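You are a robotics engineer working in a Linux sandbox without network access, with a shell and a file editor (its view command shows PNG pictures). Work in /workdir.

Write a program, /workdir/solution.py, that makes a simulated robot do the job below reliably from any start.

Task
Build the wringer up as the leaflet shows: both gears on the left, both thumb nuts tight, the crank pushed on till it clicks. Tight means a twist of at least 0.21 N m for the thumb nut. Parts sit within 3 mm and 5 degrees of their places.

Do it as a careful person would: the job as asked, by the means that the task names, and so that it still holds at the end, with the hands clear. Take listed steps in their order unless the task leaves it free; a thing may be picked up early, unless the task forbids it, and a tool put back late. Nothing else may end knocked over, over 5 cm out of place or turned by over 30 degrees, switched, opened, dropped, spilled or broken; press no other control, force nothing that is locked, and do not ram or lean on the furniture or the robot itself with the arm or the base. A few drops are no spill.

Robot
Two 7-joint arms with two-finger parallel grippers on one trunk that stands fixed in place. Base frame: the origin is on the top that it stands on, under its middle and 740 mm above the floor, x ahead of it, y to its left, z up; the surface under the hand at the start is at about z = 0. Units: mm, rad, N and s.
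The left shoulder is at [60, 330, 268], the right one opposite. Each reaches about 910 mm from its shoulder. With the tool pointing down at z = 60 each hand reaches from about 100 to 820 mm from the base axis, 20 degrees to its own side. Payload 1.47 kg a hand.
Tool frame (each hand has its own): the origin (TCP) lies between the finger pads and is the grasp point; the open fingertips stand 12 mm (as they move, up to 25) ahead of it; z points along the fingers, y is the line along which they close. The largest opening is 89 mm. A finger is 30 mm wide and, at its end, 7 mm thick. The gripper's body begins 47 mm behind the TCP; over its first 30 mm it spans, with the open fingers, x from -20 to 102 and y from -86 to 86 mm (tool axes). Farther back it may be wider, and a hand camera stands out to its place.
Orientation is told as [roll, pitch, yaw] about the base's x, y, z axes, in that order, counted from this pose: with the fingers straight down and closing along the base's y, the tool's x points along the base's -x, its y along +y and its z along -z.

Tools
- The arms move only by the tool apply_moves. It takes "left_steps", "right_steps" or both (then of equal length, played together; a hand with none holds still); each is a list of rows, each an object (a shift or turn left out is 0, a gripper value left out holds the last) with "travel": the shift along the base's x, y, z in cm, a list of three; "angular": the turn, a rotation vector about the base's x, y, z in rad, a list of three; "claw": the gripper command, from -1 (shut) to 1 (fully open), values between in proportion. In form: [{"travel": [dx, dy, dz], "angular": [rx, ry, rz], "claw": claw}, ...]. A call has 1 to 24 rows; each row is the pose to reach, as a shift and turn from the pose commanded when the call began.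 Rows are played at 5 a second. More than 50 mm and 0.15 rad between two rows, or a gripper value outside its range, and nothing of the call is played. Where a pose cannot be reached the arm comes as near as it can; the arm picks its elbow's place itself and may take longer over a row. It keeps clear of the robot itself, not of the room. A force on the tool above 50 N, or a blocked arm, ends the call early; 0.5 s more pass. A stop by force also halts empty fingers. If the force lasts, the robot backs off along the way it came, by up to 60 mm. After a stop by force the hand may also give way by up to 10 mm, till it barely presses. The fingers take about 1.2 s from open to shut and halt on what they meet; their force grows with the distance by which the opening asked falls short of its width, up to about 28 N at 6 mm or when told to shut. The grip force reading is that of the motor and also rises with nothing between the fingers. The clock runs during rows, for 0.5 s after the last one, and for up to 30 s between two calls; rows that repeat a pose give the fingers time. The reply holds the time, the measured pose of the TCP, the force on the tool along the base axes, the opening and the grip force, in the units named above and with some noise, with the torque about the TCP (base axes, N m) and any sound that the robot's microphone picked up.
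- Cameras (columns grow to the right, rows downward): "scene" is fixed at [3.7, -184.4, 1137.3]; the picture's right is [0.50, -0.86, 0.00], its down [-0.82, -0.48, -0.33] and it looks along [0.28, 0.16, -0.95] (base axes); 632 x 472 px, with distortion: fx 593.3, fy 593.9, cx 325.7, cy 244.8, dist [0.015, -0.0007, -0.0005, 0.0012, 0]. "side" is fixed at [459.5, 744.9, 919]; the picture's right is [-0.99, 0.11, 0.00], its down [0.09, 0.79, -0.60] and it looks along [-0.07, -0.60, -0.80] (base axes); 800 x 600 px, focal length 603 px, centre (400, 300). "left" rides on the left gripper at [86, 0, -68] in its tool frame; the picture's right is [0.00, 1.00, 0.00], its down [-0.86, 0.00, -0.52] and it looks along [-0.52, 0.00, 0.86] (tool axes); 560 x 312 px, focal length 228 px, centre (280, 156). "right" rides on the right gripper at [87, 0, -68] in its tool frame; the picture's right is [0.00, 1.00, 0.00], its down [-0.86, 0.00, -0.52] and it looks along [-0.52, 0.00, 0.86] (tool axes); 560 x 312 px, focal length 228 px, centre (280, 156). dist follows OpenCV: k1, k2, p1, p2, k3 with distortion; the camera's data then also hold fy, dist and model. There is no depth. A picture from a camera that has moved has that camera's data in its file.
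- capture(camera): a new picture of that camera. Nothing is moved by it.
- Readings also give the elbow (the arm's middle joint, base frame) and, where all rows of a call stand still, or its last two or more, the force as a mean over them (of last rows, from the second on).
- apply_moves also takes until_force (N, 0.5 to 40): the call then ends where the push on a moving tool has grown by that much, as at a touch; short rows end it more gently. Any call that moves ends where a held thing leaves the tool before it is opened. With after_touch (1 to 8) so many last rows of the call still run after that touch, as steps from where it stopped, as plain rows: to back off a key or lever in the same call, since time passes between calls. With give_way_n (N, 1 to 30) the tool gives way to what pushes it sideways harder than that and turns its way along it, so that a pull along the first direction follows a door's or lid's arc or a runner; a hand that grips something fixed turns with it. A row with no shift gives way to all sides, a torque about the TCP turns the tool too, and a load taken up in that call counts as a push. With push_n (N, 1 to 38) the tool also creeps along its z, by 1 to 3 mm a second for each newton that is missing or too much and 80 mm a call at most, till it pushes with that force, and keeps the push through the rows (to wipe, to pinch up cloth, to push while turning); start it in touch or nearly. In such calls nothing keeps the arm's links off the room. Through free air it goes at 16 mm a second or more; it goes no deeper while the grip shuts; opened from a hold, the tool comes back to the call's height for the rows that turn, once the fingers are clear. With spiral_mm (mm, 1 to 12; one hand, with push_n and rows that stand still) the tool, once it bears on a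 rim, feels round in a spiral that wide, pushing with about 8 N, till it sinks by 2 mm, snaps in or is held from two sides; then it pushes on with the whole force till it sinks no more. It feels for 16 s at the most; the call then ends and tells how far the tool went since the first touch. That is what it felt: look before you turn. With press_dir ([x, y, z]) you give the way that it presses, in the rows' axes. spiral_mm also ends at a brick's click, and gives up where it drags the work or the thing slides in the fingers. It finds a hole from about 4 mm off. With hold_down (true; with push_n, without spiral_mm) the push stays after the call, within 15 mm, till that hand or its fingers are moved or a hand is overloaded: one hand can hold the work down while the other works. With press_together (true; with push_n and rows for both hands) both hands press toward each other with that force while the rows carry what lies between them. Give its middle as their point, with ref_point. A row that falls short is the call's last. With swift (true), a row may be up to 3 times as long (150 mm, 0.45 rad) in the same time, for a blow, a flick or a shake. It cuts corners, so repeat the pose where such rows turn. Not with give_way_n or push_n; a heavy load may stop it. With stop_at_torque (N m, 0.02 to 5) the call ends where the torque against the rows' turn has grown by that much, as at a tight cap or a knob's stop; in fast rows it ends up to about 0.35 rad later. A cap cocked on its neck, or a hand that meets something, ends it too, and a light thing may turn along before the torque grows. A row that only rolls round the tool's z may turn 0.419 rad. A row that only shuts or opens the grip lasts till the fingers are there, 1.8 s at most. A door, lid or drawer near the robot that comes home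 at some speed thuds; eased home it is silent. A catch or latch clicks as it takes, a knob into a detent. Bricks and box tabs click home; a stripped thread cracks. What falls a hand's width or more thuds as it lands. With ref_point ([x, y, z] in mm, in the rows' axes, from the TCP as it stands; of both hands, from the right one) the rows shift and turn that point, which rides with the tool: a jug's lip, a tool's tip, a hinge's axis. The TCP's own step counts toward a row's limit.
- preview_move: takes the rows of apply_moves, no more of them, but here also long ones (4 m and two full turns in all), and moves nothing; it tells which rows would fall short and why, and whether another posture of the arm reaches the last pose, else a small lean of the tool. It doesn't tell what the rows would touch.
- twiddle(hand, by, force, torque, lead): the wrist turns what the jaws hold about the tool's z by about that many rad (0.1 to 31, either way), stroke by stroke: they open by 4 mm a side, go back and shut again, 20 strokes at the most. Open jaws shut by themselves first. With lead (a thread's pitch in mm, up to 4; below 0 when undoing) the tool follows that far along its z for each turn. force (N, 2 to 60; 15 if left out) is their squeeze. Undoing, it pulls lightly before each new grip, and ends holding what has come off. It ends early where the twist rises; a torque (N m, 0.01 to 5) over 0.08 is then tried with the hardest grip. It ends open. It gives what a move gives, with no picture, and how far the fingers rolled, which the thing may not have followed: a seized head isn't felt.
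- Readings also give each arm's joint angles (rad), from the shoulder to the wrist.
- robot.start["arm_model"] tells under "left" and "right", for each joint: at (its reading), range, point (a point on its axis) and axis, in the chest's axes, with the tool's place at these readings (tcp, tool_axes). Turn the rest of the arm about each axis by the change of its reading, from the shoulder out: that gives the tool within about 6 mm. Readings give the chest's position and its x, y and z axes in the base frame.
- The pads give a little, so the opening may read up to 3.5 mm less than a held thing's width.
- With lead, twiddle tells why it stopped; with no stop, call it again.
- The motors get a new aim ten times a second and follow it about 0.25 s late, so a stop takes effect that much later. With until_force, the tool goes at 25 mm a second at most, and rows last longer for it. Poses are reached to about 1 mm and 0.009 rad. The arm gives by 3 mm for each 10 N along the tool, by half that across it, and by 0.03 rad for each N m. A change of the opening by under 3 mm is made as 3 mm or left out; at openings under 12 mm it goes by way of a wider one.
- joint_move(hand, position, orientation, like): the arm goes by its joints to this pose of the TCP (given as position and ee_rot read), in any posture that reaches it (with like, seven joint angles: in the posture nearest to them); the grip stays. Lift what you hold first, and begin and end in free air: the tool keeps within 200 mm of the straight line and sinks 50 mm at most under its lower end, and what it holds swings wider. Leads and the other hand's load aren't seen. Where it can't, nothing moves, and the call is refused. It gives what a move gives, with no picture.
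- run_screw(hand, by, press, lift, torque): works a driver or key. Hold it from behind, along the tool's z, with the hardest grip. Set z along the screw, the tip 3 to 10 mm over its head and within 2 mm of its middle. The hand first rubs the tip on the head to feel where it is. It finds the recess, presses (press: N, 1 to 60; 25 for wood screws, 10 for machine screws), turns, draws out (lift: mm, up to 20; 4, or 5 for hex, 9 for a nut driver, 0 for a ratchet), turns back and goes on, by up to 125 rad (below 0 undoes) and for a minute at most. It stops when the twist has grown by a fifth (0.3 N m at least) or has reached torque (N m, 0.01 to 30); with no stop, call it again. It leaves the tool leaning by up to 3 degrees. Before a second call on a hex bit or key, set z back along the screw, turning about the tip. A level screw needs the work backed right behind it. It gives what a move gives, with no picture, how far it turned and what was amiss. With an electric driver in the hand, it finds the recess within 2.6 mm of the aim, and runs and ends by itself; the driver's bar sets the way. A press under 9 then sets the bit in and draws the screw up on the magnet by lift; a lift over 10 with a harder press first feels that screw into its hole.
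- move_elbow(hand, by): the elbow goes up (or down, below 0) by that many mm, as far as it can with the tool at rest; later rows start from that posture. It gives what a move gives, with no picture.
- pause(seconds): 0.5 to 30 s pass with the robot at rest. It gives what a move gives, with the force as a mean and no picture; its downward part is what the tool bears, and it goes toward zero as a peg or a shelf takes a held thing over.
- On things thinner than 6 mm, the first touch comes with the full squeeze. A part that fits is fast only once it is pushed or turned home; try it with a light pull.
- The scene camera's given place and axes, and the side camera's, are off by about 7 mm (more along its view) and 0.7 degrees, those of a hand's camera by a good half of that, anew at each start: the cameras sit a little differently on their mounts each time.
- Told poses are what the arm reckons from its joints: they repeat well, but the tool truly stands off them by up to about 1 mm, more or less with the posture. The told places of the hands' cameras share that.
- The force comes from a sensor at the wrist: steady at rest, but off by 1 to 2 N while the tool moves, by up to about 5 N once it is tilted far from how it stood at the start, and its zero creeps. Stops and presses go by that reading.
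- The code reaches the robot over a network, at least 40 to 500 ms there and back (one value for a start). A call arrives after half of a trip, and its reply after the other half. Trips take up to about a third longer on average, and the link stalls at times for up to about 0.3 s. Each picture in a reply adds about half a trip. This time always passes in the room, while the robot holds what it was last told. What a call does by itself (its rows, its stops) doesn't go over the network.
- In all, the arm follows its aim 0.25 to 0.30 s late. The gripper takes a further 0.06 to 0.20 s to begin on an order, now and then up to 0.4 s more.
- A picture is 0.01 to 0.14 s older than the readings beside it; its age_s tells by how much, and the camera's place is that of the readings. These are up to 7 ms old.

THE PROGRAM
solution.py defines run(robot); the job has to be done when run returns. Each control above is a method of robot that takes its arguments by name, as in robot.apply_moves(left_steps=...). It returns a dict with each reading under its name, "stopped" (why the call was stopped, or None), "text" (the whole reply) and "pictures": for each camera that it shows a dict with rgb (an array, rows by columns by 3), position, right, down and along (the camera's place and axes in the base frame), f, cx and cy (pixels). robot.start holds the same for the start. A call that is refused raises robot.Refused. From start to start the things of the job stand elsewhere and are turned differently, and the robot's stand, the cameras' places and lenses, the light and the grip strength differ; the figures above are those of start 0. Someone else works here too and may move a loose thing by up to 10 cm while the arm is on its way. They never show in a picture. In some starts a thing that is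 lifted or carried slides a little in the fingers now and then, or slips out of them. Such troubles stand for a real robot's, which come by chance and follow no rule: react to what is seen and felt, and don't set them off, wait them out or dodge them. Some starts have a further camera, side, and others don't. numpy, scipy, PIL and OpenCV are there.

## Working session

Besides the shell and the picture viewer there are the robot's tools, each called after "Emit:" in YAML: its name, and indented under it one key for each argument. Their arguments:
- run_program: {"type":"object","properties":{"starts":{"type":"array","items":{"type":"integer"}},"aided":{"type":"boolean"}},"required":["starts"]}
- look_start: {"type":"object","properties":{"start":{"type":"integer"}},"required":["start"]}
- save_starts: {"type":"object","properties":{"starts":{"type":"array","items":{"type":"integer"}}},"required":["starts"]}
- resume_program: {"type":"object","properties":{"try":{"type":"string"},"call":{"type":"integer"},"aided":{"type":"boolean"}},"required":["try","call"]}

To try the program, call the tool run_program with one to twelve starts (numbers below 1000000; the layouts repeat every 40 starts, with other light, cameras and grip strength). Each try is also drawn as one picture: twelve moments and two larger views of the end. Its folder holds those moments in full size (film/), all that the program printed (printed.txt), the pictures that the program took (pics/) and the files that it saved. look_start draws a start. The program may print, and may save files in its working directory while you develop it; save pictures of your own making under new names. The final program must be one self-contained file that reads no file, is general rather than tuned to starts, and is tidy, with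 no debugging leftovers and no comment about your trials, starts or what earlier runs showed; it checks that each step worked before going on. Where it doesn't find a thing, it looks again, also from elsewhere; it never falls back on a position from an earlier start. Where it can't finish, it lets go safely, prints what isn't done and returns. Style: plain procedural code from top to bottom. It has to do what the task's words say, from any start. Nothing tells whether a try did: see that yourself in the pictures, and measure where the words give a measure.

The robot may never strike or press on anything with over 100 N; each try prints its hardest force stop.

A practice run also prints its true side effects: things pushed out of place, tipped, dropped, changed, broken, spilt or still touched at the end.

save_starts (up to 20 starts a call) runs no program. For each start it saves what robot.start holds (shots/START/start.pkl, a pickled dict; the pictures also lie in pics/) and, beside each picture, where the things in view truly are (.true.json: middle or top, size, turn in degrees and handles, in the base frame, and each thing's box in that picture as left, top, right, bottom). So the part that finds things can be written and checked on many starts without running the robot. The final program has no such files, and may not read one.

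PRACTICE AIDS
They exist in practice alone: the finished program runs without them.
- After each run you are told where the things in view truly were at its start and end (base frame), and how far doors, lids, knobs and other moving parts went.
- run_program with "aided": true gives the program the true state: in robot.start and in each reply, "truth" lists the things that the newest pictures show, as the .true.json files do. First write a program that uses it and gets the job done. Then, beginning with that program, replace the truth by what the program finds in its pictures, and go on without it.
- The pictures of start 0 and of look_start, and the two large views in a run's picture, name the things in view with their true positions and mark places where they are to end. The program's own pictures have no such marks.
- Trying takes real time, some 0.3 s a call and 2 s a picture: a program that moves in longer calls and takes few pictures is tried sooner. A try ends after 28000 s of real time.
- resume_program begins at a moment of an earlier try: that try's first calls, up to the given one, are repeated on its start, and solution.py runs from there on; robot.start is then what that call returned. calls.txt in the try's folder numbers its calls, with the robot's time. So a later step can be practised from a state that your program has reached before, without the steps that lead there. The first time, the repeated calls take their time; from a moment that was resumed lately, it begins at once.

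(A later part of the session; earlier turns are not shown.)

```bash
cd /workdir && cat src/60_fit.py src/70_run.py; cat dev.py drop.py build.sh lg.sh fv.py
```

```text
# ---------------------------------------------------------------- fitting parts to the wringer

GRIP_LEEWAY = leeway((3, 0.5, 3), (0.7, 5, 0.7))
SLIPS = [shift(), shift(z=5), shift(x=5), shift(x=-5), turn(Y, 9), turn(Y, -9)]
SEARCH = [(0, 0), (0, 0), (1.5, 0), (-1.5, 0), (0.7, 1.3), (-0.7, -1.3), (-0.7, 1.3), (0.7, -1.3), (3.2, 0), (-3.2, 0)]


def near_frame(without):
    return [part for part in world.parts if part.fitted and part is not without] + [world.leaflet]


def measure_grip(part, hands):
    """Measures how the part sits in the fingers, as seen against the frame.

    Between the pads it can only have slid and turned; of a stubby part, the pictures tell little about the turn.
    """
    views, tool, slid = snap(*hands), tool_of(part.hand), part.grip @ invert(part.taken)
    stubby = np.max(part.shape.high - part.shape.low) < 40
    turned = turn(Y, np.degrees(np.arctan2(slid[0, 2], slid[2, 2])) * (0.5 if stubby else 1))
    loose = GRIP_LEEWAY * np.repeat([1, 0.2 if stubby else 1], 3)

    def attempt(slip, spread, reaches):
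        part.pose = tool @ slip @ shift(slid[0, 3], 0, slid[2, 3]) @ turned @ part.taken
        return fit(views, part, spread, reaches, tool, [world.frame], near_frame(part), (0.7, 0.1), (0.3, 0.03))

    best = attempt(shift(), loose * [0.3, 1, 0.3, 1, 0.3, 1], (3, 3, 2))
    for slip in SLIPS[:1 if best.support > 0.8 else 4 if stubby else 6]:
        slipped = attempt(slip, loose, (7, 4, 3, 2))
        if slipped.support > max(best.support + 0.05, 0.45):
            best = slipped
    part.pose, part.grip, part.support = best.pose, invert(tool) @ best.pose, best.support


def information(view, part, pivot):
    edges = visible_edges(view, part, [world.frame, *near_frame(part)])
    rows = twist_rows(edges, pivot)
    return rows.T * (edges.weight * edges.contour * np.where(edges.tint == STEEL, 0.3, 1)) @ rows


def post_watcher(part, plan):
    """Brings the other hand's camera to where it adds most to what the holding hand's camera sees."""
    hand = part.hand
    company = claimed(hand, np.vstack([plan.track, joints_of(hand)]), hand_balls(part.width + 20, part))
    levers = np.array([np.hstack([np.eye(3), np.cross(corner, np.eye(3))])
                       for corner in carry(part.grip, corners(part.shape))])
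    held = {stop: Record(shape=part.shape, pose=plan.path[stop] @ part.grip) for stop in (0, 2)}
    plans = aims(OTHER[hand], middle(held[2]), list(itertools.product((165, 220, 300, 420), (12, 30, 50))), company)
    costs = 0.1 * np.array([effort(watch) for watch in plans])
    for stop, weight in ((0, 0.15), (2, 0.5)):
        tool, holding = plan.path[stop], (hand, plan.track[stop])
        known = np.diag(GRIP_LEEWAY ** -2) + 0.3 * information(outlook(hand, holding), held[stop], tool)
        for index, watch in enumerate(plans):
            view = outlook(watch.hand, holding, (watch.hand, watch.track[0]))
            doubt = np.linalg.inv(known + information(view, held[stop], tool))
            costs[index] += weight * np.log(np.einsum("nij,jk,nik->", levers, doubt, levers))
    return go_to_any([plans[index] for index in np.argsort(costs)]) + [hand]


def line_up(part, step, twin, hands, stop, within):
    """Measures and corrects till the part stands in line at a stop, within so many mm."""
    for _ in range(3):
        measure_grip(part, hands)
        if part.support < 0.25 and is_large(part.kind):
            raise Setback(f"the {step.name} is not seen in the fingers")
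        if not hand_fits([tool_at(step, twin, part.grip, 0)], hand_balls(part.width), obstacles(), -4):
            raise Setback(f"the {step.name} has slid too far in the fingers")
        target = tool_at(step, twin, part.grip, stop)
        glide(part.hand, target, 4, guard=8)
        if farthest(part.shape, target @ part.grip, part.pose) < within:
            return


def draw_back(part, step, twin, stop):
    """Takes a held part straight back to a stop."""
    way = world.frame.pose[:3, :3] @ step.way
    left = (tool_at(step, twin, part.grip, stop) - tool_of(part.hand))[:3, 3] @ way
    glide(part.hand, pose(way * left) @ world.commanded[part.hand], 8, guard=25)


def approach(part, step, twin, hands):
    """Takes a held part from clear of the frame to just before its entry."""
    for _ in range(3):
        line_up(part, step, twin, hands, step.stops[0], 8)
        if glide(part.hand, tool_at(step, twin, part.grip, step.stops[2]), 10, guard=8):
            return
        draw_back(part, step, twin, step.stops[0])
    raise Setback(f"the {step.name} touched before its entry")


def insert(part, step, twin, hands):
    """Takes a held part from before its entry to its release, under a force guard."""
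    hand, axes = part.hand, world.frame.pose[:3, :3]
    way = axes @ step.way
    for along, across in SEARCH:
        line_up(part, step, twin, hands, step.stops[2], 2.5)
        offset = tool_of(hand)[:3, :2] @ [along, across]
        offset = pose(offset - offset @ way * way)
        if along or across:
            glide(hand, offset @ tool_at(step, twin, part.grip, step.stops[2]), 4, guard=8)
        glide(hand, offset @ tool_at(step, twin, part.grip, -0.3 * step.push), 5, guard=step.push or 8)
        if (tool_of(hand) - tool_at(step, twin, part.grip, 0))[:3, 3] @ way < 2.5:
            if step.aside:
                glide(hand, pose(axes @ X * step.aside) @ world.commanded[hand], 1)
            return
        draw_back(part, step, twin, step.stops[2])
    raise Setback(f"the {step.name} did not go in")


def clicked():
    return "snap" in world.sounds or "click" in world.sounds


def shove(hand, travel, guard):
    """Pushes against a thing, and then eases off where the hand stands."""
    target = pose(travel) @ world.commanded[hand]
    glide(hand, target, 1.5, guard=guard)
    if not world.reading["stopped"]:
        world.commanded[hand] = target
        glide(hand, tool_of(hand))
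    world.commanded[hand] = tool_of(hand)


def press_hub(part, way, guard):
    """Lets go of the crank, presses on its hub with the shut fingertips and takes hold of it again."""
    hand, width, held = part.hand, part.width, world.commanded[part.hand]
    let_go(part, sure=True)
    set_opening(hand, width + 12)
    glide(hand, pose(40 * way) @ held, 10, guard=10)
    set_opening(hand, 0)
    edge = min(carry(held, np.array([(15.5, 0, fingertip(0)), (-15.5, 0, fingertip(0))])), key=lambda end: end @ way)
    touching = pose(carry(part.pose, -23 * Y) - edge) @ held
    glide(hand, pose(8 * way) @ touching, 6, guard=10)
    shove(hand, -32 * way, guard)
    glide(hand, pose(40 * way) @ held, 10)
    set_opening(hand, width + 12)
    glide(hand, held, 6, guard=8)
    if not shut_on(part, hand, width):
        part.sure = False
        raise Setback("the crank came off again")


def push_on(part, step, hands):
    """Pushes the crank on till it clicks."""
    way = world.frame.pose[:3, :3] @ step.way
    shove(part.hand, -24 * way, 30)
    for guard in (38, None, None):
        if not clicked():
            measure_grip(part, hands)
            press_hub(part, way, guard)
    if not clicked():
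        raise Setback("the crank did not click")


def try_crank(part, step, hands):
    """Turns the crank a little and back, which sets the pressure blocks upright, and draws it to its place."""
    hand, seat = part.hand, world.frame.pose @ step.seat
    held = world.commanded[hand]
    for angle in (-26, 0):
        glide(hand, seat @ turn(Y, angle) @ invert(seat) @ held, 1, guard=20)
    for _ in range(3):
        seen = fit(snap(*hands), Record(shape=part.shape, pose=seat @ shift(y=1)), leeway((0.5, 3, 0.5), (0.3, 4, 0.3)),
                   (4, 3, 2), seat, [world.frame], near_frame(part), (0.7, 0.1), (0.3, 0.03))
        travel, spin = difference(np.eye(4), invert(seat) @ seen.pose)
        inward, swing = np.clip(travel[1], 0, 3), np.degrees(spin[1])
        if inward < 0.8 and abs(swing) < 1.3:
            return
        glide(hand, seat @ shift(y=-inward) @ turn(Y, -swing) @ invert(seat) @ world.commanded[hand], 1, guard=10)


def tighten(hand):
    """Runs a nut down its stud; tells whether it took the torque. One that binds at once is backed off first."""
    top = tool_of(hand)[2, 3]
    for index, torque in enumerate((0.3, 0.3, 0.3, 0.3, 0.3, 0.26, 0.26, 0.23)):
        stopped = act("twiddle", hand=hand, by=20.0, lead=1.25, torque=torque)["stopped"] or ""
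        if "twist" in stopped and index:
            return True
        if "twist" in stopped:
            act("twiddle", hand=hand, by=-3.0, lead=-1.25)
        if "nothing" in stopped or top - tool_of(hand)[2, 3] > 17:
            break
    return False


def inspect(part, step, hands):
    """Raises a setback if a part that was let go is seen off its seat, or is missed there and found elsewhere."""
    views, seat = snap(*hands), world.frame.pose @ step.seat
    for looks_left in (2, 1, 0):
        results = []
        for lift in (0, 5, 10):
            part.pose = pose(step.way * lift) @ seat
            results.append(fit(views, part, leeway(2, 3), (4, 3, 2), None, [world.frame], near_frame(part),
                               (0.7, 0.1), (0.3, 0.03)))
        best = max(results, key=lambda result: result.support + 0.08 * (result is results[0]))
        part.pose, part.support, part.seen = seat, best.support, best.pose
        if best.support > 0.4 and farthest(part.shape, best.pose, seat) < (9 if part.kind is CRANK else 4.5):
            return
        if looks_left:
            views += view_from(plan_look(middle(part), 240, 5, [view.camera for view in views]))
    part.fitted, part.sure = False, best.support > 0.55
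    if part.sure:
        part.pose = best.pose
    else:
        with contextlib.suppress(Setback):
            find_again(part)
    if part.sure:
        raise Setback(f"the {step.name} is not in its place")
    part.fitted = part.sure = True


def fetch(step):
    """Takes up a part for a step, so that it can be fitted; gives it and the plan for fitting it."""
    spares = [part for part in world.parts if part.kind is step.kind and not part.fitted]
    offers = [(hand, hold, plans) for hand in HANDS for hold in step.kind.grasps
              if (plans := fittings(hand, hold, step))]
    for relays_left in (3, 2, 1, 0) if offers else ():
        if not any(part.sure for part in spares):
            find_again(spares[0])
        found = [part for part in spares if part.sure]
        choices = [(*pair, part) for part in found if (pair := plan_transfer(part, part.pose, offers))]
        best = min(choices, key=lambda choice: choice[0], default=None)
        if relays_left and not is_handy(best, offers) and any(relay(part, offers) for part in found):
            continue
        if best is None:
            break
        _, pick, plan, part = best
        pick_up(part, pick)
        return part, plan
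    for part in spares:
        part.sure = False
    raise Setback(f"no way was found to bring the {step.name} to its place")


def do_step(step):
    part, plan = fetch(step)
    hand, width = part.hand, part.width
    go_in(plan)
    hands = post_watcher(part, plan)
    approach(part, step, plan.twin, hands)
    world.sounds = ""
    insert(part, step, plan.twin, hands)
    if step.kind is CRANK:
        push_on(part, step, hands)
        try_crank(part, step, hands)
    let_go(part, sure=True)
    part.fitted = True
    tight = step.kind is not NUT or tighten(hand)
    set_opening(hand, width + 8)
    come_out(hand)
    inspect(part, step, hands)
    if not tight:
        print(f"The {step.name} did not take its torque.")




# ---------------------------------------------------------------- the job

def free_hands():
    """Draws the hands back and puts what they hold where it was taken from."""
    for hand in HANDS * 2:
        with contextlib.suppress(Setback):
            come_out(hand)
            if world.load[hand]:
                put_down(world.load[hand], world.load[hand].home)


def complete(step):
    for _ in range(10):
        try:
            return do_step(step)
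        except Setback as trouble:
            print(f"{step.name}: {trouble}")
            free_hands()
            if any(world.load.values()):
                break
    raise Setback(f"the {step.name} could not be fitted")


def retire(hand):
    """Sets down what a hand still holds, below where it is, and parks the arm."""
    with contextlib.suppress(Setback):
        part = world.load[hand]
        if part:
            above = world.commanded[hand]
            glide(hand, shift(z=-above[2, 3]) @ above, 10, guard=4)
            let_go(part, sure=False)
            set_opening(hand, part.width + 10)
            glide(hand, above, 10, guard=15)
    with contextlib.suppress(Setback):
        park(hand)


def run(robot):
    wake_up(robot)
    steps = list(STEPS)
    try:
        map_table()
        while steps:
            complete(steps[0])
            steps.pop(0)
    except Setback as trouble:
        print(f"Giving up: {trouble}. Not done: {', '.join(step.name for step in steps)}.")
    for hand in HANDS:
        retire(hand)


# ======== development only
import pickle, time, traceback, base64, zlib, io, sys
RESUME = None
_log = open('log.txt', 'w'); _shots = []; _n = [0]
np.set_printoptions(suppress=True, precision=1, linewidth=200)
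def say(*a):
    _log.write(f"[{_n[0]} {world.reading['time']:.0f}] " + ' '.join(str(x) for x in a) + '\n'); _log.flush()
def rv(m): return np.r_[m[:3, 3], np.degrees(Rotation.from_matrix(m[:3, :3]).as_rotvec())]
class Spy:
    def __init__(s, r): s.r, s.start, s.Refused = r, r.start, r.Refused
    def __getattr__(s, name):
        def call(**k):
            try: r = getattr(s.r, name)(**k)
            except s.r.Refused as e:
                say('REFUSED', name, k.get('hand'), str(e)[:300])
                if name == 'joint_move':
                    h = k['hand']; g = pose(k['position'], Rotation.from_euler('xyz', k['orientation']).as_matrix() @ FINGERS_DOWN); tr, sp = difference(tool_of(h), g)
                    say('   from', joints_of(h).round(2).tolist(), 'to', np.round(k['like'], 2).tolist(), 'other', joints_of(OTHER[h]).round(2).tolist(), rv(g))
                    try: say('   preview', s.r.preview_move(**{h + '_steps': [{'travel': (tr / 10).tolist(), 'angular': sp.tolist()}]})['text'][:600].replace('\n', ' / ')); _n[0] += 1
                    except s.r.Refused as e2: say('   preview refused', str(e2)[:200])
                raise
            _n[0] += 1
            if name == 'capture':
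                h = k['camera']; _shots.append((_n[0], h, {**r['pictures'][h], 'rgb': cv2.imencode('.png', r['pictures'][h]['rgb'])[1]}, {a: b for a, b in world.reading.items() if a not in ('pictures', 'text')}, r.get('truth')))
            else:
                extra = [l for l in r['text'].split('\n') if not l.startswith(('time:', 'left_', 'right_', 'chest', 'left joints allow', 'right joints allow'))]
                if r['stopped'] or extra:
                    h = k.get('hand') or ('left' if 'left_steps' in k else 'right')
                    say('  ', name, h, r[h + '_position'], r[h + '_ft_force'], r[h + '_gripper_width'], '|', ' / '.join(extra)[:400] or r['stopped'])
            return r
        return call
class _P(pickle.Pickler):
    def persistent_id(s, o):
        for i, k in enumerate(KINDS + [FRAME]):
            if o is k: return ('k', i)
            if o is k.shape: return ('s', i)
class _U(pickle.Unpickler):
    def persistent_load(s, p): k = (KINDS + [FRAME])[p[1]]; return k if p[0] == 'k' else k.shape
def _state():
    f = io.BytesIO(); _P(f).dump({k: v for k, v in vars(world).items() if k not in ('robot', 'reading')}); return zlib.compress(f.getvalue())
def _restore(b): vars(world).update(_U(io.BytesIO(zlib.decompress(b))).load())
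_marks = []
def _err(p):
    c = [t for s in _shots[-2:] if s[0] >= _n[0] - 1 for t in s[4] or [] if t['name'].startswith(p.kind.name)]
    if not c: return ''
    m = middle(p); t = min(c, key=lambda t: np.linalg.norm(t['centre'] - m))
    return f"ERR {m - t['centre']} yaw {t['yaw']} tilt {t.get('tilt')}"
def _wrap(name, after, before=None):
    f = globals()[name]
    def g(*a, **k):
        t = time.process_time(); m = before(*a, **k) if before else None
        if name in ('measure_grip', 'inspect', 'pick_up', 'look_closely', 'find_again'): _marks.append((name, _n[0], _state()))
        r = f(*a, **k); x = after(r, m, *a, **k)
        if x is not None: say(name, x, f'cpu {time.process_time() - t:.1f}')
        return r
    globals()[name] = g
def _step_start(step):
    say('=====', step.name); open(f'ck_{STEPS.index(step):02d}_{_n[0]}.bin', 'wb').write(_state())
_wrap('do_step', lambda r, m, s: 'ok', _step_start)
_wrap('identify', lambda r, m, v, p, k: f'{len(v)} views at {p[:2]}: {r.kind.name} {r.support:.2f} {middle(r)} up {r.pose[2, :3]}')
_wrap('calibrate', lambda r, m, v: f"{rv(world.frame.pose)} {rv(world.mounts['left'])} {rv(world.mounts['right'])}")
_wrap('pick_up', lambda r, m, p, plan: f'{p.kind.name} {plan.hand} sup {p.support:.2f} moved {(p.pose - m)[:3, 3]} width {p.width} cost {plan.cost:.1f} lean {np.degrees(np.arccos(-plan.path[0][2, 2])):.0f}', lambda p, plan: p.pose)
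_wrap('put_down', lambda r, m, p, plan: f'{p.kind.name} at {plan.path[-1][:3, 3]}')
_wrap('measure_grip', lambda r, m, p, h: f'{len(h)} sup {p.support:.2f} change {rv(invert(m) @ p.grip)} at {rv(invert(world.frame.pose) @ p.pose)} {_err(p)}', lambda p, h: p.grip)
_wrap('post_watcher', lambda r, m, p, plan: f'{r} cam {(outlook(r[0]).camera[:3, 3] - middle(p)).round()}')
_wrap('inspect', lambda r, m, p, s, h: f'{rv(invert(p.pose) @ p.seen)} sup {p.support:.2f} {_err(p)}')
_wrap('insert', lambda r, m, p, s, *a: f'at {rv(invert(world.frame.pose) @ tool_of(p.hand) @ p.grip)} F {world.reading[p.hand + "_ft_force"]}')
_wrap('plan_relay', lambda r, m, *a: r is not None)
_wrap('route', lambda r, m, *a: 'none' if r is None else None)
_wrap('examine', lambda r, m, v, p, *a: f'{p.support:.2f} {(p.pose - m)[:3, 3]}' if a and a[0] == (4, 3, 2) else None, lambda v, p, *a: p.pose)
_wrap('find_again', lambda r, m, p: p.kind.name)
_print = print
def print(*a): say('PRINT', *a); _print(*a)
_run = run
def run(robot):
    global wake_up, map_table
    t = time.time(); world.reading = robot.start
    if RESUME:
        def wake_up(r):
            _restore(base64.b64decode(RESUME[2])); world.robot = r; _n[0] = RESUME[1]; del STEPS[:RESUME[0]]
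            world.reading = r.pause(seconds=0.5); world.commanded = {h: tool_of(h) for h in HANDS}
            for p in world.parts: p.shape = p.kind.shape
            for a in world.arms.values(): a.limits[:, 4] = -WRIST_ROLL, WRIST_ROLL
            world.parking = {h: plan_parking(h) for h in HANDS}
        def map_table(): pass
    try: _run(Spy(robot))
    except BaseException: say(traceback.format_exc()); _print(traceback.format_exc()[-600:])
    say('END real', round(time.time() - t), 'cpu', round(time.process_time()))
    pickle.dump((_shots, _marks), open('shots.pkl', 'wb'))
_wrap('tighten', lambda r, m, h: r)
def _tilts(tag):
    snap(*HANDS)
    th = {(t['name'], tuple(t['centre'])): t for s in _shots[-2:] for t in s[4] or []}
    f = np.round(world.frame.pose[:3, 3], -1)
    say('TILTS', tag, [(n.split()[-2 if 'roller' in n or 'crank' in n else -1][:6], (np.array(c) - f).astype(int).tolist(), t.get('tilt')) for (n, c), t in sorted(th.items()) if n.startswith(('pressure', 'driven', 'top roller', 'crank'))])
_wrap('try_crank', lambda r, m, *a: _tilts('after') or 'ok', lambda *a: _tilts('before'))
def _final():
    for k in range(2):
        target = carry(world.frame.pose, np.array([0, (110, -110)[k], 148.]))
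        h = HANDS[k]; plans = [p for reach in (150, 190) for dip in (5, 15, 30) for roll in (0, 180) for hd in (0, 15, -15) if (p := aim(h, camera_pose(target, reach, (-90, 90)[k] + hd, dip, roll)))]
        view_from(plans); _tilts('end ' + h); park(h)
_retire = retire
def retire(hand):
    _retire(hand)
    if hand == 'right' and world.parts and all(p.fitted and p.sure for p in world.parts): _final()


# ======== deliberate drops (development only)
_dropped, _nofit, _now = set(), [False], [None]
_rng = np.random.default_rng(int(''.join(c for c in __import__('os').getcwd().split('start')[-1] if c.isdigit()) or 0))
_pick = pick_up
def pick_up(part, plan):
    _pick(part, plan)
    if _now[0] in _dropped: return
    _dropped.add(_now[0]); hand = plan.hand; rows = hand_balls(part.width + 14, part); things = obstacles() + world.unknown
    for attempt in range(30):
        tilt = _rng.choice([0, 0, 30, -30, 55, -55]) if not is_large(part.kind) else _rng.choice([0, 0, 0, 8, -8])
        here = world.commanded[hand]; top = shift(z=_rng.uniform(10, 70)) @ here @ turn(Y, tilt)
        way = turn(Z, _rng.uniform(-60, 60))[:3, :3] @ unit((middle(world.frame) - here[:3, 3]) * [1, 1, 0]); pace = _rng.choice([0, 10, 20, 35])
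        path = [top] + [pose(way * pace * k) @ top for k in (2, 4, 6)]; j = joints_of(hand)[None]; ok = True
        for t in [blend(here, top, .5)] + path:
            j, good = solve(world.arms[hand], t, j, 10); ok = ok and good[0] and slack(hand, j, rows, things, 12, other_arm(hand))[0] > 0
        if ok: break
    else: top, pace, tilt = here, 0, 0
    glide(hand, top); claw = 2 * min(part.width + 14, 89) / 89 - 1; let_go(part, sure=False)
    r = act('apply_moves', **{hand + '_steps': [{'travel': (way * pace * k / 10).tolist(), **({'claw': claw} if k > 1 else {})} for k in range(1, 7)]})
    act('pause', seconds=1); world.commanded[hand] = tool_of(hand); part.pose = world.commanded[hand] @ part.grip
    say('DROP', part.kind.name, f'tilt {tilt} pace {pace} from', middle(part))
    raise Setback('dropped on purpose')
_do = do_step
def do_step(step):
    _now[0] = step.name
    if not _nofit[0]: return _do(step)
    _step_start(step); part, plan = fetch(step); put_down(part, part.home); part.fitted = True
_complete = complete
def complete(step):
    global _fails
    _fails = 0
    try: _complete(step)
    except Setback as e:
        say('FAILED', step.name, e); _nofit[0] = True
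        if any(world.load.values()): raise
        sp = [p for p in world.parts if p.kind is step.kind and not p.fitted]; p = min(sp, key=lambda p: p.sure); p.fitted = True; p.sure = False
_find = find_again
def find_again(part):
    global _fails
    if _fails > 0: raise Setback('not found again')
    try: _find(part)
    except Setback: _fails += 1; raise
_shove, _shoves = shove, [0]
def shove(hand, travel, guard):
    _shoves[0] += 1
    _shove(hand, travel, 6 if _shoves[0] == 1 else guard); say('shove', guard, world.reading[hand + '_ft_force'], tool_of(hand)[:3, 3])
_wrap('claim', lambda r, m, f: 'TRUTH ' + str([(t['centre'], t['yaw'], t.get('tilt')) for t in {tuple(t['centre']): t for s in _shots[-2:] for t in s[4] or []}.values() if t['name'].startswith(f.kind.name) and np.linalg.norm(t['centre'] - middle(f)) < 40]) if _now[0] else None)
#!/bin/bash
# usage: build.sh [extra files...]  -> solution.py
cd /workdir; cat src/[0-9]*.py "$@" > solution.py; python3 -m py_compile solution.py && wc -l solution.py
#!/bin/bash
# lg.sh run [from-pattern] [width]
sed -n "/${2:-=====}/,\$p" /workdir/runs/$1/log.txt | sed -e 's/ cpu [0-9.]*$//' -e 's/  */ /g' -e 's/\[ /[/g' -e 's/: the force on the tool changed by as much as was asked.*/ GUARD/' -e 's/stopped in row \([0-9]*\) ([a-z]* hand)/row \1/' -e 's/measure_grip/mg/' -e 's/apply_moves/am/' | grep -v 'do_step ok' | cut -c1-${3:-200}
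from rp import *
# fv.py run:call ... -> pictures with the map's parts, from the shot at or before that call
ims=[]
cache={}
for a in sys.argv[1:]:
    run,n=a.split(':'); n=int(n)
    if run not in cache: cache={run:load('017_start'+run if len(run)<4 else run)}
    shots,marks=cache[run]; sh=[s for s in shots if s[0]<=n][-1]; m=[m for m in marks if m[1]>=sh[0]]; restore((m[0] if m else marks[-1])[2])
    v=view_of(sh); im=cv2.resize(v.rgb[...,::-1],None,fx=1.4,fy=1.4,interpolation=cv2.INTER_CUBIC); cv2.putText(im,a,(5,20),0,.7,(0,0,255),2); ims.append(im)
mosaic(ims,2)
```

```bash
cd /workdir && ./build.sh dev.py && ls runs | tail -8 && df -h . | tail -1 && free -m
```

```text
2010 solution.py
015_start8
016_start34
017_start40
017_start43
017_start45
017_start46
017_start50
017_start53
/dev/vda        252G  4.9G   77G   6% /
               total        used        free      shared  buff/cache   available
Mem:            3984         328        3716          13         129        3656
Swap:              0           0           0
```

Emit:
run_program:
  starts: [41,42,44,47,48,49]
  aided: false

```text
start 41: the program ran to its end; ended at 1616 s after 808 calls; force stops 0; side effects: none; picture: runs/018_start41/film.png
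truly, at the start (base frame, mm): drip pan middle [435.0, -283.0, 10.0], turned -95.0 degrees; bearing fork middle [221.0, -76.0, 25.0], turned -14.0 degrees; bearing fork middle [280.0, -399.0, 25.0], turned 26.0 degrees; driven roller middle [249.0, 361.0, 30.0], turned -180.0 degrees; top roller middle [323.0, 369.0, 30.0], turned -180.0 degrees; pressure block middle [205.0, 71.0, 11.0], turned 72.0 degrees; pressure block middle [67.0, -142.0, 11.0], turned -105.0 degrees; pressure spring middle [436.0, -51.0, 9.0], turned -40.0 degrees; pressure spring middle [447.0, 95.0, 9.0], turned -45.0 degrees; top bar middle [530.0, -285.0, 17.0], turned -90.0 degrees; feed board middle [396.0, 373.0, 16.0], turned -95.0 degrees; feed board middle [479.0, 383.0, 16.0], turned -90.0 degrees; thumb nut middle [209.0, -162.0, 7.0], turned -147.0 degrees; thumb nut middle [253.0, -232.0, 7.0], turned -114.0 degrees; crank handle middle [624.0, 365.0, 12.0], turned -9.0 degrees; leaflet middle [631.0, 70.0, 133.0], turned -91.0 degrees
truly, at the end (base frame, mm): drip pan middle [341.0, 50.0, 20.0], turned -90.0 degrees; bearing fork middle [340.0, 161.0, 101.0], turned 90.0 degrees; bearing fork middle [340.0, -59.0, 101.0], turned 90.0 degrees; driven roller middle [340.0, 48.0, 88.0], turned -180.0 degrees; top roller middle [340.0, 56.0, 124.0], turned 0.0 degrees; pressure block middle [340.0, -59.0, 141.0], turned 90.0 degrees; pressure block middle [339.0, 161.0, 141.0], turned -90.0 degrees; pressure spring middle [339.0, -60.0, 151.0], turned -101.0 degrees; pressure spring middle [339.0, 160.0, 151.0], turned -20.0 degrees; top bar middle [340.0, 51.0, 166.0], turned -90.0 degrees; feed board middle [398.0, 49.0, 92.0], turned -90.0 degrees; feed board middle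 [281.0, 50.0, 92.0], turned -90.0 degrees; thumb nut middle [360.0, 160.0, 178.0], turned 28.0 degrees; thumb nut middle [360.0, -60.0, 178.0], turned 82.0 degrees; crank handle middle [353.0, -109.0, 56.0], turned 0.0 degrees; milk hopper middle [445.0, 745.0, 34.0], turned -90.0 degrees
left pressure block: the pressure block does not lie as it was seen

start 42: the program ran to its end; ended at 2257 s after 1259 calls; force stops 0; side effects: none; picture: runs/018_start42/film.png
truly, at the start (base frame, mm): drip pan middle [409.0, -206.0, 10.0], turned -105.0 degrees; bearing fork middle [286.0, -222.0, 25.0], turned 20.0 degrees; bearing fork middle [152.0, -87.0, 25.0], turned 163.0 degrees; driven roller middle [249.0, 361.0, 30.0], turned -180.0 degrees; top roller middle [323.0, 369.0, 30.0], turned -180.0 degrees; pressure block middle [264.0, -319.0, 11.0], turned -180.0 degrees; pressure block middle [397.0, -414.0, 11.0], turned 176.0 degrees; pressure spring middle [204.0, -100.0, 9.0], turned 23.0 degrees; pressure spring middle [153.0, -214.0, 9.0], turned 11.0 degrees; top bar middle [529.0, -283.0, 17.0], turned -93.0 degrees; feed board middle [413.0, 372.0, 16.0], turned -91.0 degrees; feed board middle [491.0, 380.0, 16.0], turned -92.0 degrees; thumb nut middle [400.0, -343.0, 7.0], turned 37.0 degrees; thumb nut middle [281.0, -388.0, 7.0], turned 70.0 degrees; crank handle middle [646.0, 362.0, 12.0], turned -4.0 degrees; leaflet middle [636.0, 80.0, 133.0], turned -88.0 degrees
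truly, at the end (base frame, mm): drip pan middle [327.0, 59.0, 26.0], turned -85.0 degrees; bearing fork middle [286.0, -222.0, 25.0], turned 20.0 degrees; bearing fork middle [152.0, -87.0, 25.0], turned 163.0 degrees; driven roller middle [249.0, 361.0, 30.0], turned -180.0 degrees; top roller middle [323.0, 369.0, 30.0], turned -180.0 degrees; pressure block middle [264.0, -319.0, 11.0], turned -180.0 degrees; pressure block middle [397.0, -414.0, 11.0], turned 176.0 degrees; pressure spring middle [204.0, -100.0, 9.0], turned 23.0 degrees; pressure spring middle [153.0, -214.0, 9.0], turned 11.0 degrees; top bar middle [529.0, -283.0, 17.0], turned -93.0 degrees; feed board middle [413.0, 372.0, 16.0], turned -91.0 degrees; feed board middle [491.0, 380.0, 16.0], turned -92.0 degrees; thumb nut middle [400.0, -343.0, 7.0], turned 37.0 degrees; thumb nut middle [281.0, -388.0, 7.0], turned 70.0 degrees; crank handle middle [646.0, 362.0, 12.0], turned -4.0 degrees; milk hopper middle [445.0, 745.0, 34.0], turned -90.0 degrees
drip pan: the drip pan left the right hand
drip pan: the drip pan was not found
drip pan: the drip pan was not found
drip pan: the drip pan was not found
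drip pan: the drip pan was not found
drip pan: the drip pan was not found
drip pan: the drip pan was not found
drip pan: the drip pan was not found
drip pan: the drip pan was not found
drip pan: the drip pan was not found
Giving up: the drip pan could not be fitted. Not done: drip pan, left bearing fork, right bearing fork, driven roller, top roller, left pressure block, right pressure block, left spring, right spring, top bar, left thumb nut, right thumb nut, near feed board, far feed board, crank.

start 44: the program ran to its end; ended at 1659 s after 818 calls; force stops 0; side effects: none; picture: runs/018_start44/film.png
truly, at the start (base frame, mm): drip pan middle [369.0, -536.0, 10.0], turned -89.0 degrees; bearing fork middle [194.0, -255.0, 25.0], turned -178.0 degrees; bearing fork middle [46.0, -634.0, 25.0], turned 109.0 degrees; driven roller middle [249.0, 61.0, 30.0], turned -180.0 degrees; top roller middle [323.0, 69.0, 30.0], turned -180.0 degrees; pressure block middle [334.0, -678.0, 11.0], turned -43.0 degrees; pressure block middle [252.0, -643.0, 11.0], turned -43.0 degrees; pressure spring middle [224.0, -409.0, 9.0], turned -146.0 degrees; pressure spring middle [459.0, -243.0, 9.0], turned -115.0 degrees; top bar middle [533.0, -590.0, 17.0], turned -90.0 degrees; feed board middle [388.0, 38.0, 16.0], turned -91.0 degrees; feed board middle [479.0, 67.0, 16.0], turned -90.0 degrees; thumb nut middle [160.0, -631.0, 7.0], turned 31.0 degrees; thumb nut middle [471.0, -583.0, 7.0], turned 23.0 degrees; crank handle middle [575.0, 136.0, 12.0], turned -5.0 degrees; leaflet middle [654.0, -213.0, 133.0], turned -90.0 degrees
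truly, at the end (base frame, mm): drip pan middle [340.0, -249.0, 20.0], turned -90.0 degrees; bearing fork middle [340.0, -140.0, 101.0], turned -90.0 degrees; bearing fork middle [341.0, -360.0, 101.0], turned -90.0 degrees; driven roller middle [340.0, -255.0, 88.0], turned 0.0 degrees; top roller middle [341.0, -247.0, 124.0], turned -180.0 degrees; pressure block middle [340.0, -360.0, 141.0], turned -90.0 degrees; pressure block middle [340.0, -140.0, 141.0], turned 90.0 degrees; pressure spring middle [339.0, -360.0, 150.0], turned -88.0 degrees; pressure spring middle [338.0, -140.0, 150.0], turned -113.0 degrees; top bar middle [341.0, -249.0, 166.0], turned -90.0 degrees; feed board middle [283.0, -251.0, 92.0], turned -90.0 degrees; feed board middle [398.0, -249.0, 92.0], turned -90.0 degrees; thumb nut middle [360.0, -360.0, 178.0], turned -148.0 degrees; thumb nut middle [360.0, -140.0, 178.0], turned -117.0 degrees; crank handle middle [338.0, -412.0, 54.0], turned -180.0 degrees; cream spout middle [448.0, 622.0, 24.0], turned -20.0 degrees
left pressure block: the pressure block left the right hand

start 47: the program ran to its end; ended at 1899 s after 804 calls; force stops 0; side effects: none; picture: runs/018_start47/film.png
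truly, at the start (base frame, mm): drip pan middle [386.0, -272.0, 10.0], turned -95.0 degrees; bearing fork middle [180.0, -123.0, 25.0], turned 5.0 degrees; bearing fork middle [271.0, -361.0, 25.0], turned -78.0 degrees; driven roller middle [199.0, 311.0, 30.0], turned -180.0 degrees; top roller middle [273.0, 319.0, 30.0], turned -180.0 degrees; pressure block middle [264.0, -204.0, 11.0], turned -112.0 degrees; pressure block middle [174.0, -220.0, 11.0], turned 51.0 degrees; pressure spring middle [201.0, -383.0, 9.0], turned 20.0 degrees; pressure spring middle [163.0, 75.0, 9.0], turned -131.0 degrees; top bar middle [480.0, -335.0, 17.0], turned -90.0 degrees; feed board middle [347.0, 283.0, 16.0], turned -82.0 degrees; feed board middle [438.0, 324.0, 16.0], turned -89.0 degrees; thumb nut middle [239.0, -282.0, 7.0], turned 81.0 degrees; thumb nut middle [411.0, -404.0, 7.0], turned -106.0 degrees; crank handle middle [592.0, 322.0, 12.0], turned 14.0 degrees; leaflet middle [576.0, 29.0, 133.0], turned -90.0 degrees
truly, at the end (base frame, mm): drip pan middle [290.0, -1.0, 20.0], turned -90.0 degrees; bearing fork middle [290.0, 110.0, 101.0], turned 90.0 degrees; bearing fork middle [290.0, -110.0, 101.0], turned -90.0 degrees; driven roller middle [290.0, -4.0, 88.0], turned 0.0 degrees; top roller middle [290.0, 4.0, 124.0], turned 180.0 degrees; pressure block middle [290.0, -111.0, 141.0], turned -90.0 degrees; pressure block middle [290.0, 109.0, 141.0], turned 90.0 degrees; pressure spring middle [289.0, -111.0, 151.0], turned -12.0 degrees; pressure spring middle [288.0, 109.0, 151.0], turned 168.0 degrees; top bar middle [291.0, 1.0, 166.0], turned -90.0 degrees; feed board middle [232.0, 0.0, 92.0], turned -90.0 degrees; feed board middle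 [348.0, 0.0, 92.0], turned -90.0 degrees; thumb nut middle [310.0, 110.0, 178.0], turned -111.0 degrees; thumb nut middle [310.0, -110.0, 178.0], turned 26.0 degrees; crank handle middle [290.0, -161.0, 54.0], turned 178.0 degrees; milk hopper middle [395.0, 695.0, 34.0], turned -90.0 degrees
left thumb nut: the thumb nut does not lie as it was seen

start 48: the program ran to its end; ended at 1576 s after 780 calls; force stops 0; side effects: none; picture: runs/018_start48/film.png
truly, at the start (base frame, mm): drip pan middle [293.0, -436.0, 10.0], turned -22.0 degrees; bearing fork middle [171.0, -670.0, 25.0], turned -71.0 degrees; bearing fork middle [106.0, -208.0, 25.0], turned -60.0 degrees; driven roller middle [249.0, 61.0, 30.0], turned -180.0 degrees; top roller middle [323.0, 69.0, 30.0], turned -180.0 degrees; pressure block middle [218.0, -550.0, 11.0], turned 20.0 degrees; pressure block middle [147.0, -555.0, 11.0], turned -52.0 degrees; pressure spring middle [422.0, -449.0, 9.0], turned 27.0 degrees; pressure spring middle [479.0, -299.0, 9.0], turned 54.0 degrees; top bar middle [535.0, -587.0, 17.0], turned -92.0 degrees; feed board middle [405.0, 41.0, 16.0], turned -83.0 degrees; feed board middle [482.0, 75.0, 16.0], turned -90.0 degrees; thumb nut middle [280.0, -579.0, 7.0], turned -119.0 degrees; thumb nut middle [334.0, -682.0, 7.0], turned 14.0 degrees; crank handle middle [588.0, 127.0, 12.0], turned 35.0 degrees; leaflet middle [647.0, -215.0, 133.0], turned -90.0 degrees
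truly, at the end (base frame, mm): drip pan middle [340.0, -249.0, 20.0], turned 90.0 degrees; bearing fork middle [340.0, -139.0, 101.0], turned 90.0 degrees; bearing fork middle [341.0, -360.0, 101.0], turned -90.0 degrees; driven roller middle [341.0, -252.0, 88.0], turned 0.0 degrees; top roller middle [340.0, -244.0, 124.0], turned 179.0 degrees; pressure block middle [340.0, -140.0, 141.0], turned 90.0 degrees; pressure block middle [340.0, -360.0, 141.0], turned 90.0 degrees; pressure spring middle [338.0, -360.0, 150.0], turned 57.0 degrees; pressure spring middle [339.0, -140.0, 151.0], turned 83.0 degrees; top bar middle [341.0, -249.0, 166.0], turned -90.0 degrees; feed board middle [282.0, -251.0, 92.0], turned -90.0 degrees; feed board middle [398.0, -249.0, 92.0], turned -90.0 degrees; thumb nut middle [360.0, -140.0, 178.0], turned 155.0 degrees; thumb nut middle [360.0, -360.0, 178.0], turned -122.0 degrees; crank handle middle [341.0, -409.0, 54.0], turned 3.0 degrees; cream spout middle [448.0, 622.0, 24.0], turned -20.0 degrees

start 49: the program ran to its end; ended at 2141 s after 847 calls; force stops 0; side effects: none; picture: runs/018_start49/film.png
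truly, at the start (base frame, mm): drip pan middle [338.0, -273.0, 10.0], turned -107.0 degrees; bearing fork middle [436.0, 20.0, 25.0], turned 129.0 degrees; bearing fork middle [165.0, 13.0, 25.0], turned 138.0 degrees; driven roller middle [199.0, 411.0, 30.0], turned -180.0 degrees; top roller middle [273.0, 419.0, 30.0], turned -180.0 degrees; pressure block middle [113.0, -91.0, 11.0], turned 151.0 degrees; pressure block middle [28.0, -199.0, 11.0], turned 81.0 degrees; pressure spring middle [381.0, -132.0, 9.0], turned 86.0 degrees; pressure spring middle [585.0, -253.0, 9.0], turned -100.0 degrees; top bar middle [482.0, -243.0, 17.0], turned -91.0 degrees; feed board middle [344.0, 427.0, 16.0], turned -96.0 degrees; feed board middle [443.0, 428.0, 16.0], turned -89.0 degrees; thumb nut middle [255.0, -125.0, 7.0], turned 84.0 degrees; thumb nut middle [197.0, -307.0, 7.0], turned 170.0 degrees; crank handle middle [585.0, 405.0, 12.0], turned -10.0 degrees; leaflet middle [601.0, 124.0, 133.0], turned -90.0 degrees
truly, at the end (base frame, mm): drip pan middle [290.0, 100.0, 20.0], turned -90.0 degrees; bearing fork middle [290.0, 209.0, 101.0], turned 90.0 degrees; bearing fork middle [290.0, -10.0, 101.0], turned 90.0 degrees; driven roller middle [291.0, 96.0, 88.0], turned 0.0 degrees; top roller middle [290.0, 104.0, 124.0], turned 0.0 degrees; pressure block middle [289.0, 209.0, 141.0], turned -90.0 degrees; pressure block middle [290.0, -11.0, 141.0], turned -90.0 degrees; pressure spring middle [288.0, -11.0, 150.0], turned 86.0 degrees; pressure spring middle [288.0, 210.0, 150.0], turned -101.0 degrees; top bar middle [290.0, 100.0, 166.0], turned -90.0 degrees; feed board middle [348.0, 99.0, 92.0], turned -90.0 degrees; feed board middle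 [232.0, 100.0, 92.0], turned -90.0 degrees; thumb nut middle [310.0, 210.0, 178.0], turned -109.0 degrees; thumb nut middle [310.0, -10.0, 178.0], turned 65.0 degrees; crank handle middle [291.0, -61.0, 54.0], turned 0.0 degrees; milk hopper middle [395.0, 795.0, 34.0], turned -90.0 degrees
right pressure block: no clear way for the right arm
```

```bash
cd /workdir && ./lg.sh 018_start41 "===== crank" 230; echo; ./lg.sh 018_start42 "===== drip" 200 | head -40
```

```text
[659 1384] ===== crank
[659 1384] plan_relay True
[667 1398] examine 0.74 [0.1 -0.1 0. ]
[672 1405] pick_up crank left sup 0.74 moved [-0.1 0.4 0.2] width 23.9 cost 0.7 lean 20
[676 1413] am left [490.5, 197.9, 30.9] [-0.4, 0.8, 0.2] 23.9 | row 6 GUARD
[683 1424] identify 1 views at [455. 215.2]: crank 0.63 [455.5 215.2 11.8] up [1. -0. -0.]
[687 1432] identify 2 views at [455. 215.2]: crank 0.56 [456.2 214.6 11.9] up [1. -0. -0.]
[692 1444] identify 3 views at [455. 215.2]: crank 0.64 [455.8 214.9 11.7] up [1. 0. -0.]
[692 1444] put_down crank at [490.5 198.3 31. ]
[692 1444] plan_relay True
[699 1455] examine 0.65 [0.2 0.4 -0.1]
[704 1462] pick_up crank left sup 0.65 moved [-0.8 1.1 -1. ] width 23.6 cost 3.7 lean 20
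[715 1484] identify 1 views at [454.6 250.7]: crank 0.83 [456. 250.7 35. ] up [0. -1. -0.]
[721 1496] identify 2 views at [454.6 250.7]: crank 0.75 [454.9 250.9 34.9] up [0. -1. -0.]
[721 1496] put_down crank at [490.5 269.8 57.5]
[731 1514] examine 0.74 [1.4 -0. -0.4]
[736 1522] pick_up crank right sup 0.74 moved [2.7 0.1 -0.4] width 23.6 cost 1.1 lean 29
[736 1522] route none
[736 1522] REFUSED joint_move right it found no way there; nothing moved
[736 1522] from [1.11, 0.68, 0.08, 1.49, -0.68, 0.88, -1.54] to [0.98, 0.38, 0.04, 1.91, -1.48, -0.18, -0.43] other [1.3, -0.17, -1.88, 1.49, -0.01, 1.91, 0.71] [300.5 282.1 216. 10.9 152.1 70.7]
[736 1522] preview every row is in reach
[738 1524] REFUSED joint_move right it found no way there; nothing moved
[738 1524] from [1.09, 0.55, 0.14, 1.21, -0.57, 1.25, -1.77] to [0.5, 0.29, -0.11, 2.29, -1.41, -1.16, -0.03] other [1.3, -0.17, -1.88, 1.49, -0.01, 1.91, 0.71] [362.3 68.6 277.1 -54.4 -110.5 -81. ]
[738 1524] preview every row is in reach
[740 1528] REFUSED joint_move right it found no way there; nothing moved
[740 1528] from [1.17, 0.1, -0.18, 1.73, -0.94, 0.45, 0.11] to [-0.03, 0.04, -0.24, 2.42, -2.09, -1.36, 0.68] other [1.3, -0.17, -1.88, 1.49, -0.01, 1.91, 0.71] [340.4 -176.6 277.9 -89.8 -89.8 -53.2]
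[740 1528] preview every row is in reach
[741 1528] REFUSED joint_move right it found no way there; nothing moved
[741 1528] from [1.17, 0.1, -0.18, 1.73, -0.94, 0.45, 0.11] to [0.51, -0.21, 0.03, 2.14, -1.21, -0.6, 0.34] other [1.3, -0.17, -1.88, 1.49, -0.01, 1.91, 0.71] [403.9 95.7 525.7 -75.7 -99.6 -110.4]
[741 1528] preview every row is in reach
[747 1541] post_watcher ['left', 'right'] cam [-376. -386. 170.]
[750 1542] mg 2 sup 0.50 change [-0.1 3.9 0.6 7.5 -1.1 -0.6] at [-0.5 -190.4 88.5 7.5 -1. -0.5] 
[754 1545] mg 2 sup 0.50 change [-0.4 0.3 -0.9 0.5 1.7 -0.8] at [-0. -193.8 87.1 0.6 1.7 -0.8] 
[759 1551] mg 2 sup 0.49 change [0.4 -0.4 -0.1 -1.6 -1. 0.5] at [0.9 -150.9 88.4 -1.5 -1. 0.6] 
[763 1554] mg 2 sup 0.47 change [0. -0.5 -0.1 -0.5 0.2 -0.3] at [0.1 -150.6 88.6 -0.8 -0. -0.2] 
[765 1557] insert at [-0.3 -131.2 87.3 -0.3 -0.2 -0. ] F [0.6, -0.6, -3.9]
[766 1557] am right [342.6, -105.4, 101.7] [0.0, -1.6, -0.4] 23.9 | heard: snap / row 16 GUARD
[769 1562] TILTS before []
[777 1569] TILTS after []
[777 1569] try_crank ok
[783 1574] inspect [0.3 1.7 -0.8 -2.7 -1.4 -0.5] sup 0.42 
[793 1594] TILTS end left []
[802 1609] TILTS end right []
[804 1616] END real 1562

[134 272] ===== drip pan
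[141 283] examine 0.92 [0.2 -0.2 -0.1]
[146 291] pick_up drip pan right sup 0.92 moved [-0.4 0.1 -0.1] width 2.8 cost 0.1 lean 0
[150 299] joint_move right [299.5, 36.8, 246.6] [0.1, 0.1, -0.3] 0.0 | heard: thud / stopped (right hand): the held thing left the tool; the commanded pose is now the measured one
[150 300] PRINT drip pan: the drip pan left the right hand
[150 300] ===== drip pan
[157 314] identify 1 views at [327.5 47.2]: drip pan 0.00 [325.3 40.5 10. ] up [0. 0. 1.]
[161 324] identify 1 views at [332.5 7.2]: drip pan 0.00 [323.6 47.1 10. ] up [0. 0. 1.]
[164 329] identify 1 views at [325. 87.2]: drip pan 0.00 [325. 56.1 10. ] up [0. 0. 1.]
[193 378] identify 1 views at [325. 52.2]: drip pan 0.00 [325. 50. 10.] up [0. 0. 1.]
[196 383] identify 1 views at [322.5 92.2]: drip pan 0.00 [322.5 70. 10. ] up [0. 0. 1.]
[201 396] identify 1 views at [330. 12.2]: drip pan 0.00 [325.6 45.5 10. ] up [0. 0. 1.]
[230 442] identify 1 views at [327.5 49.7]: drip pan 0.00 [323.1 51.9 10. ] up [0. 0. 1.]
[233 447] identify 1 views at [322.5 89.7]: drip pan 0.00 [322.5 69.7 10. ] up [0. 0. 1.]
[238 459] identify 1 views at [330. 9.7]: drip pan 0.00 [325.6 45.2 10. ] up [0. 0. 1.]
[268 509] identify 1 views at [325. 57.2]: drip pan 0.00 [325. 41.7 10. ] up [0. 0. 1.]
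[271 514] identify 1 views at [327.5 17.2]: drip pan 0.00 [323.1 54.9 10. ] up [0. 0. 1.]
[274 519] identify 1 views at [320. 97.2]: drip pan 0.00 [322.2 72.8 10. ] up [0. 0. 1.]
[274 519] PRINT drip pan: the drip pan was not found
[274 519] ===== drip pan
[280 530] identify 1 views at [327.5 47.2]: drip pan 0.00 [323.1 51.6 10. ] up [0. 0. 1.]
[283 535] identify 1 views at [325. 87.2]: drip pan 0.00 [325. 47.3 10. ] up [0. 0. 1.]
[288 546] identify 1 views at [332.5 7.2]: drip pan 0.00 [323.6 47.1 10. ] up [0. 0. 1.]
[318 596] identify 1 views at [325. 52.2]: drip pan 0.00 [322.8 52.2 10. ] up [0. 0. 1.]
[322 605] identify 1 views at [327.5 12.2]: drip pan 0.00 [325.3 47.7 10. ] up [0. 0. 1.]
[325 610] identify 1 views at [320. 92.2]: drip pan 0.00 [324.4 56.7 10. ] up [0. 0. 1.]
[354 658] identify 1 views at [327.5 52.2]: drip pan 0.00 [323.1 52.2 10. ] up [0. 0. 1.]
[357 664] identify 1 views at [322.5 92.2]: drip pan 0.00 [322.5 70. 10. ] up [0. 0. 1.]
[362 675] identify 1 views at [330. 12.2]: drip pan 0.00 [325.6 45.5 10. ] up [0. 0. 1.]
[392 726] identify 1 views at [325. 57.2]: drip pan 0.00 [325. 41.7 10. ] up [0. 0. 1.]
[395 730] identify 1 views at [327.5 17.2]: drip pan 0.00 [323.1 54.9 10. ] up [0. 0. 1.]
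[398 735] identify 1 views at [322.5 97.2]: drip pan 0.00 [322.5 68.4 10. ] up [0. 0. 1.]
[398 735] PRINT drip pan: the drip pan was not found
[398 735] ===== drip pan
[404 747] identify 1 views at [327.5 47.2]: drip pan 0.00 [325.3 40.5 10. ] up [0. 0. 1.]
[408 757] identify 1 views at [332.5 7.2]: drip pan 0.00 [323.6 44.9 10. ] up [0. 0. 1.]
[411 762] identify 1 views at [325. 87.2]: drip pan 0.00 [322.8 69.4 10. ] up [0. 0. 1.]
[440 812] identify 1 views at [325. 54.7]: drip pan 0.00 [325. 41.4 10. ] up [0. 0. 1.]
[443 818] identify 1 views at [330. 14.7]: drip pan 0.00 [323.3 52.4 10. ] up [0. 0. 1.]
[446 823] identify 1 views at [322.5 94.7]: drip pan 0.00 [322.5 70.3 10. ] up [0. 0. 1.]
```

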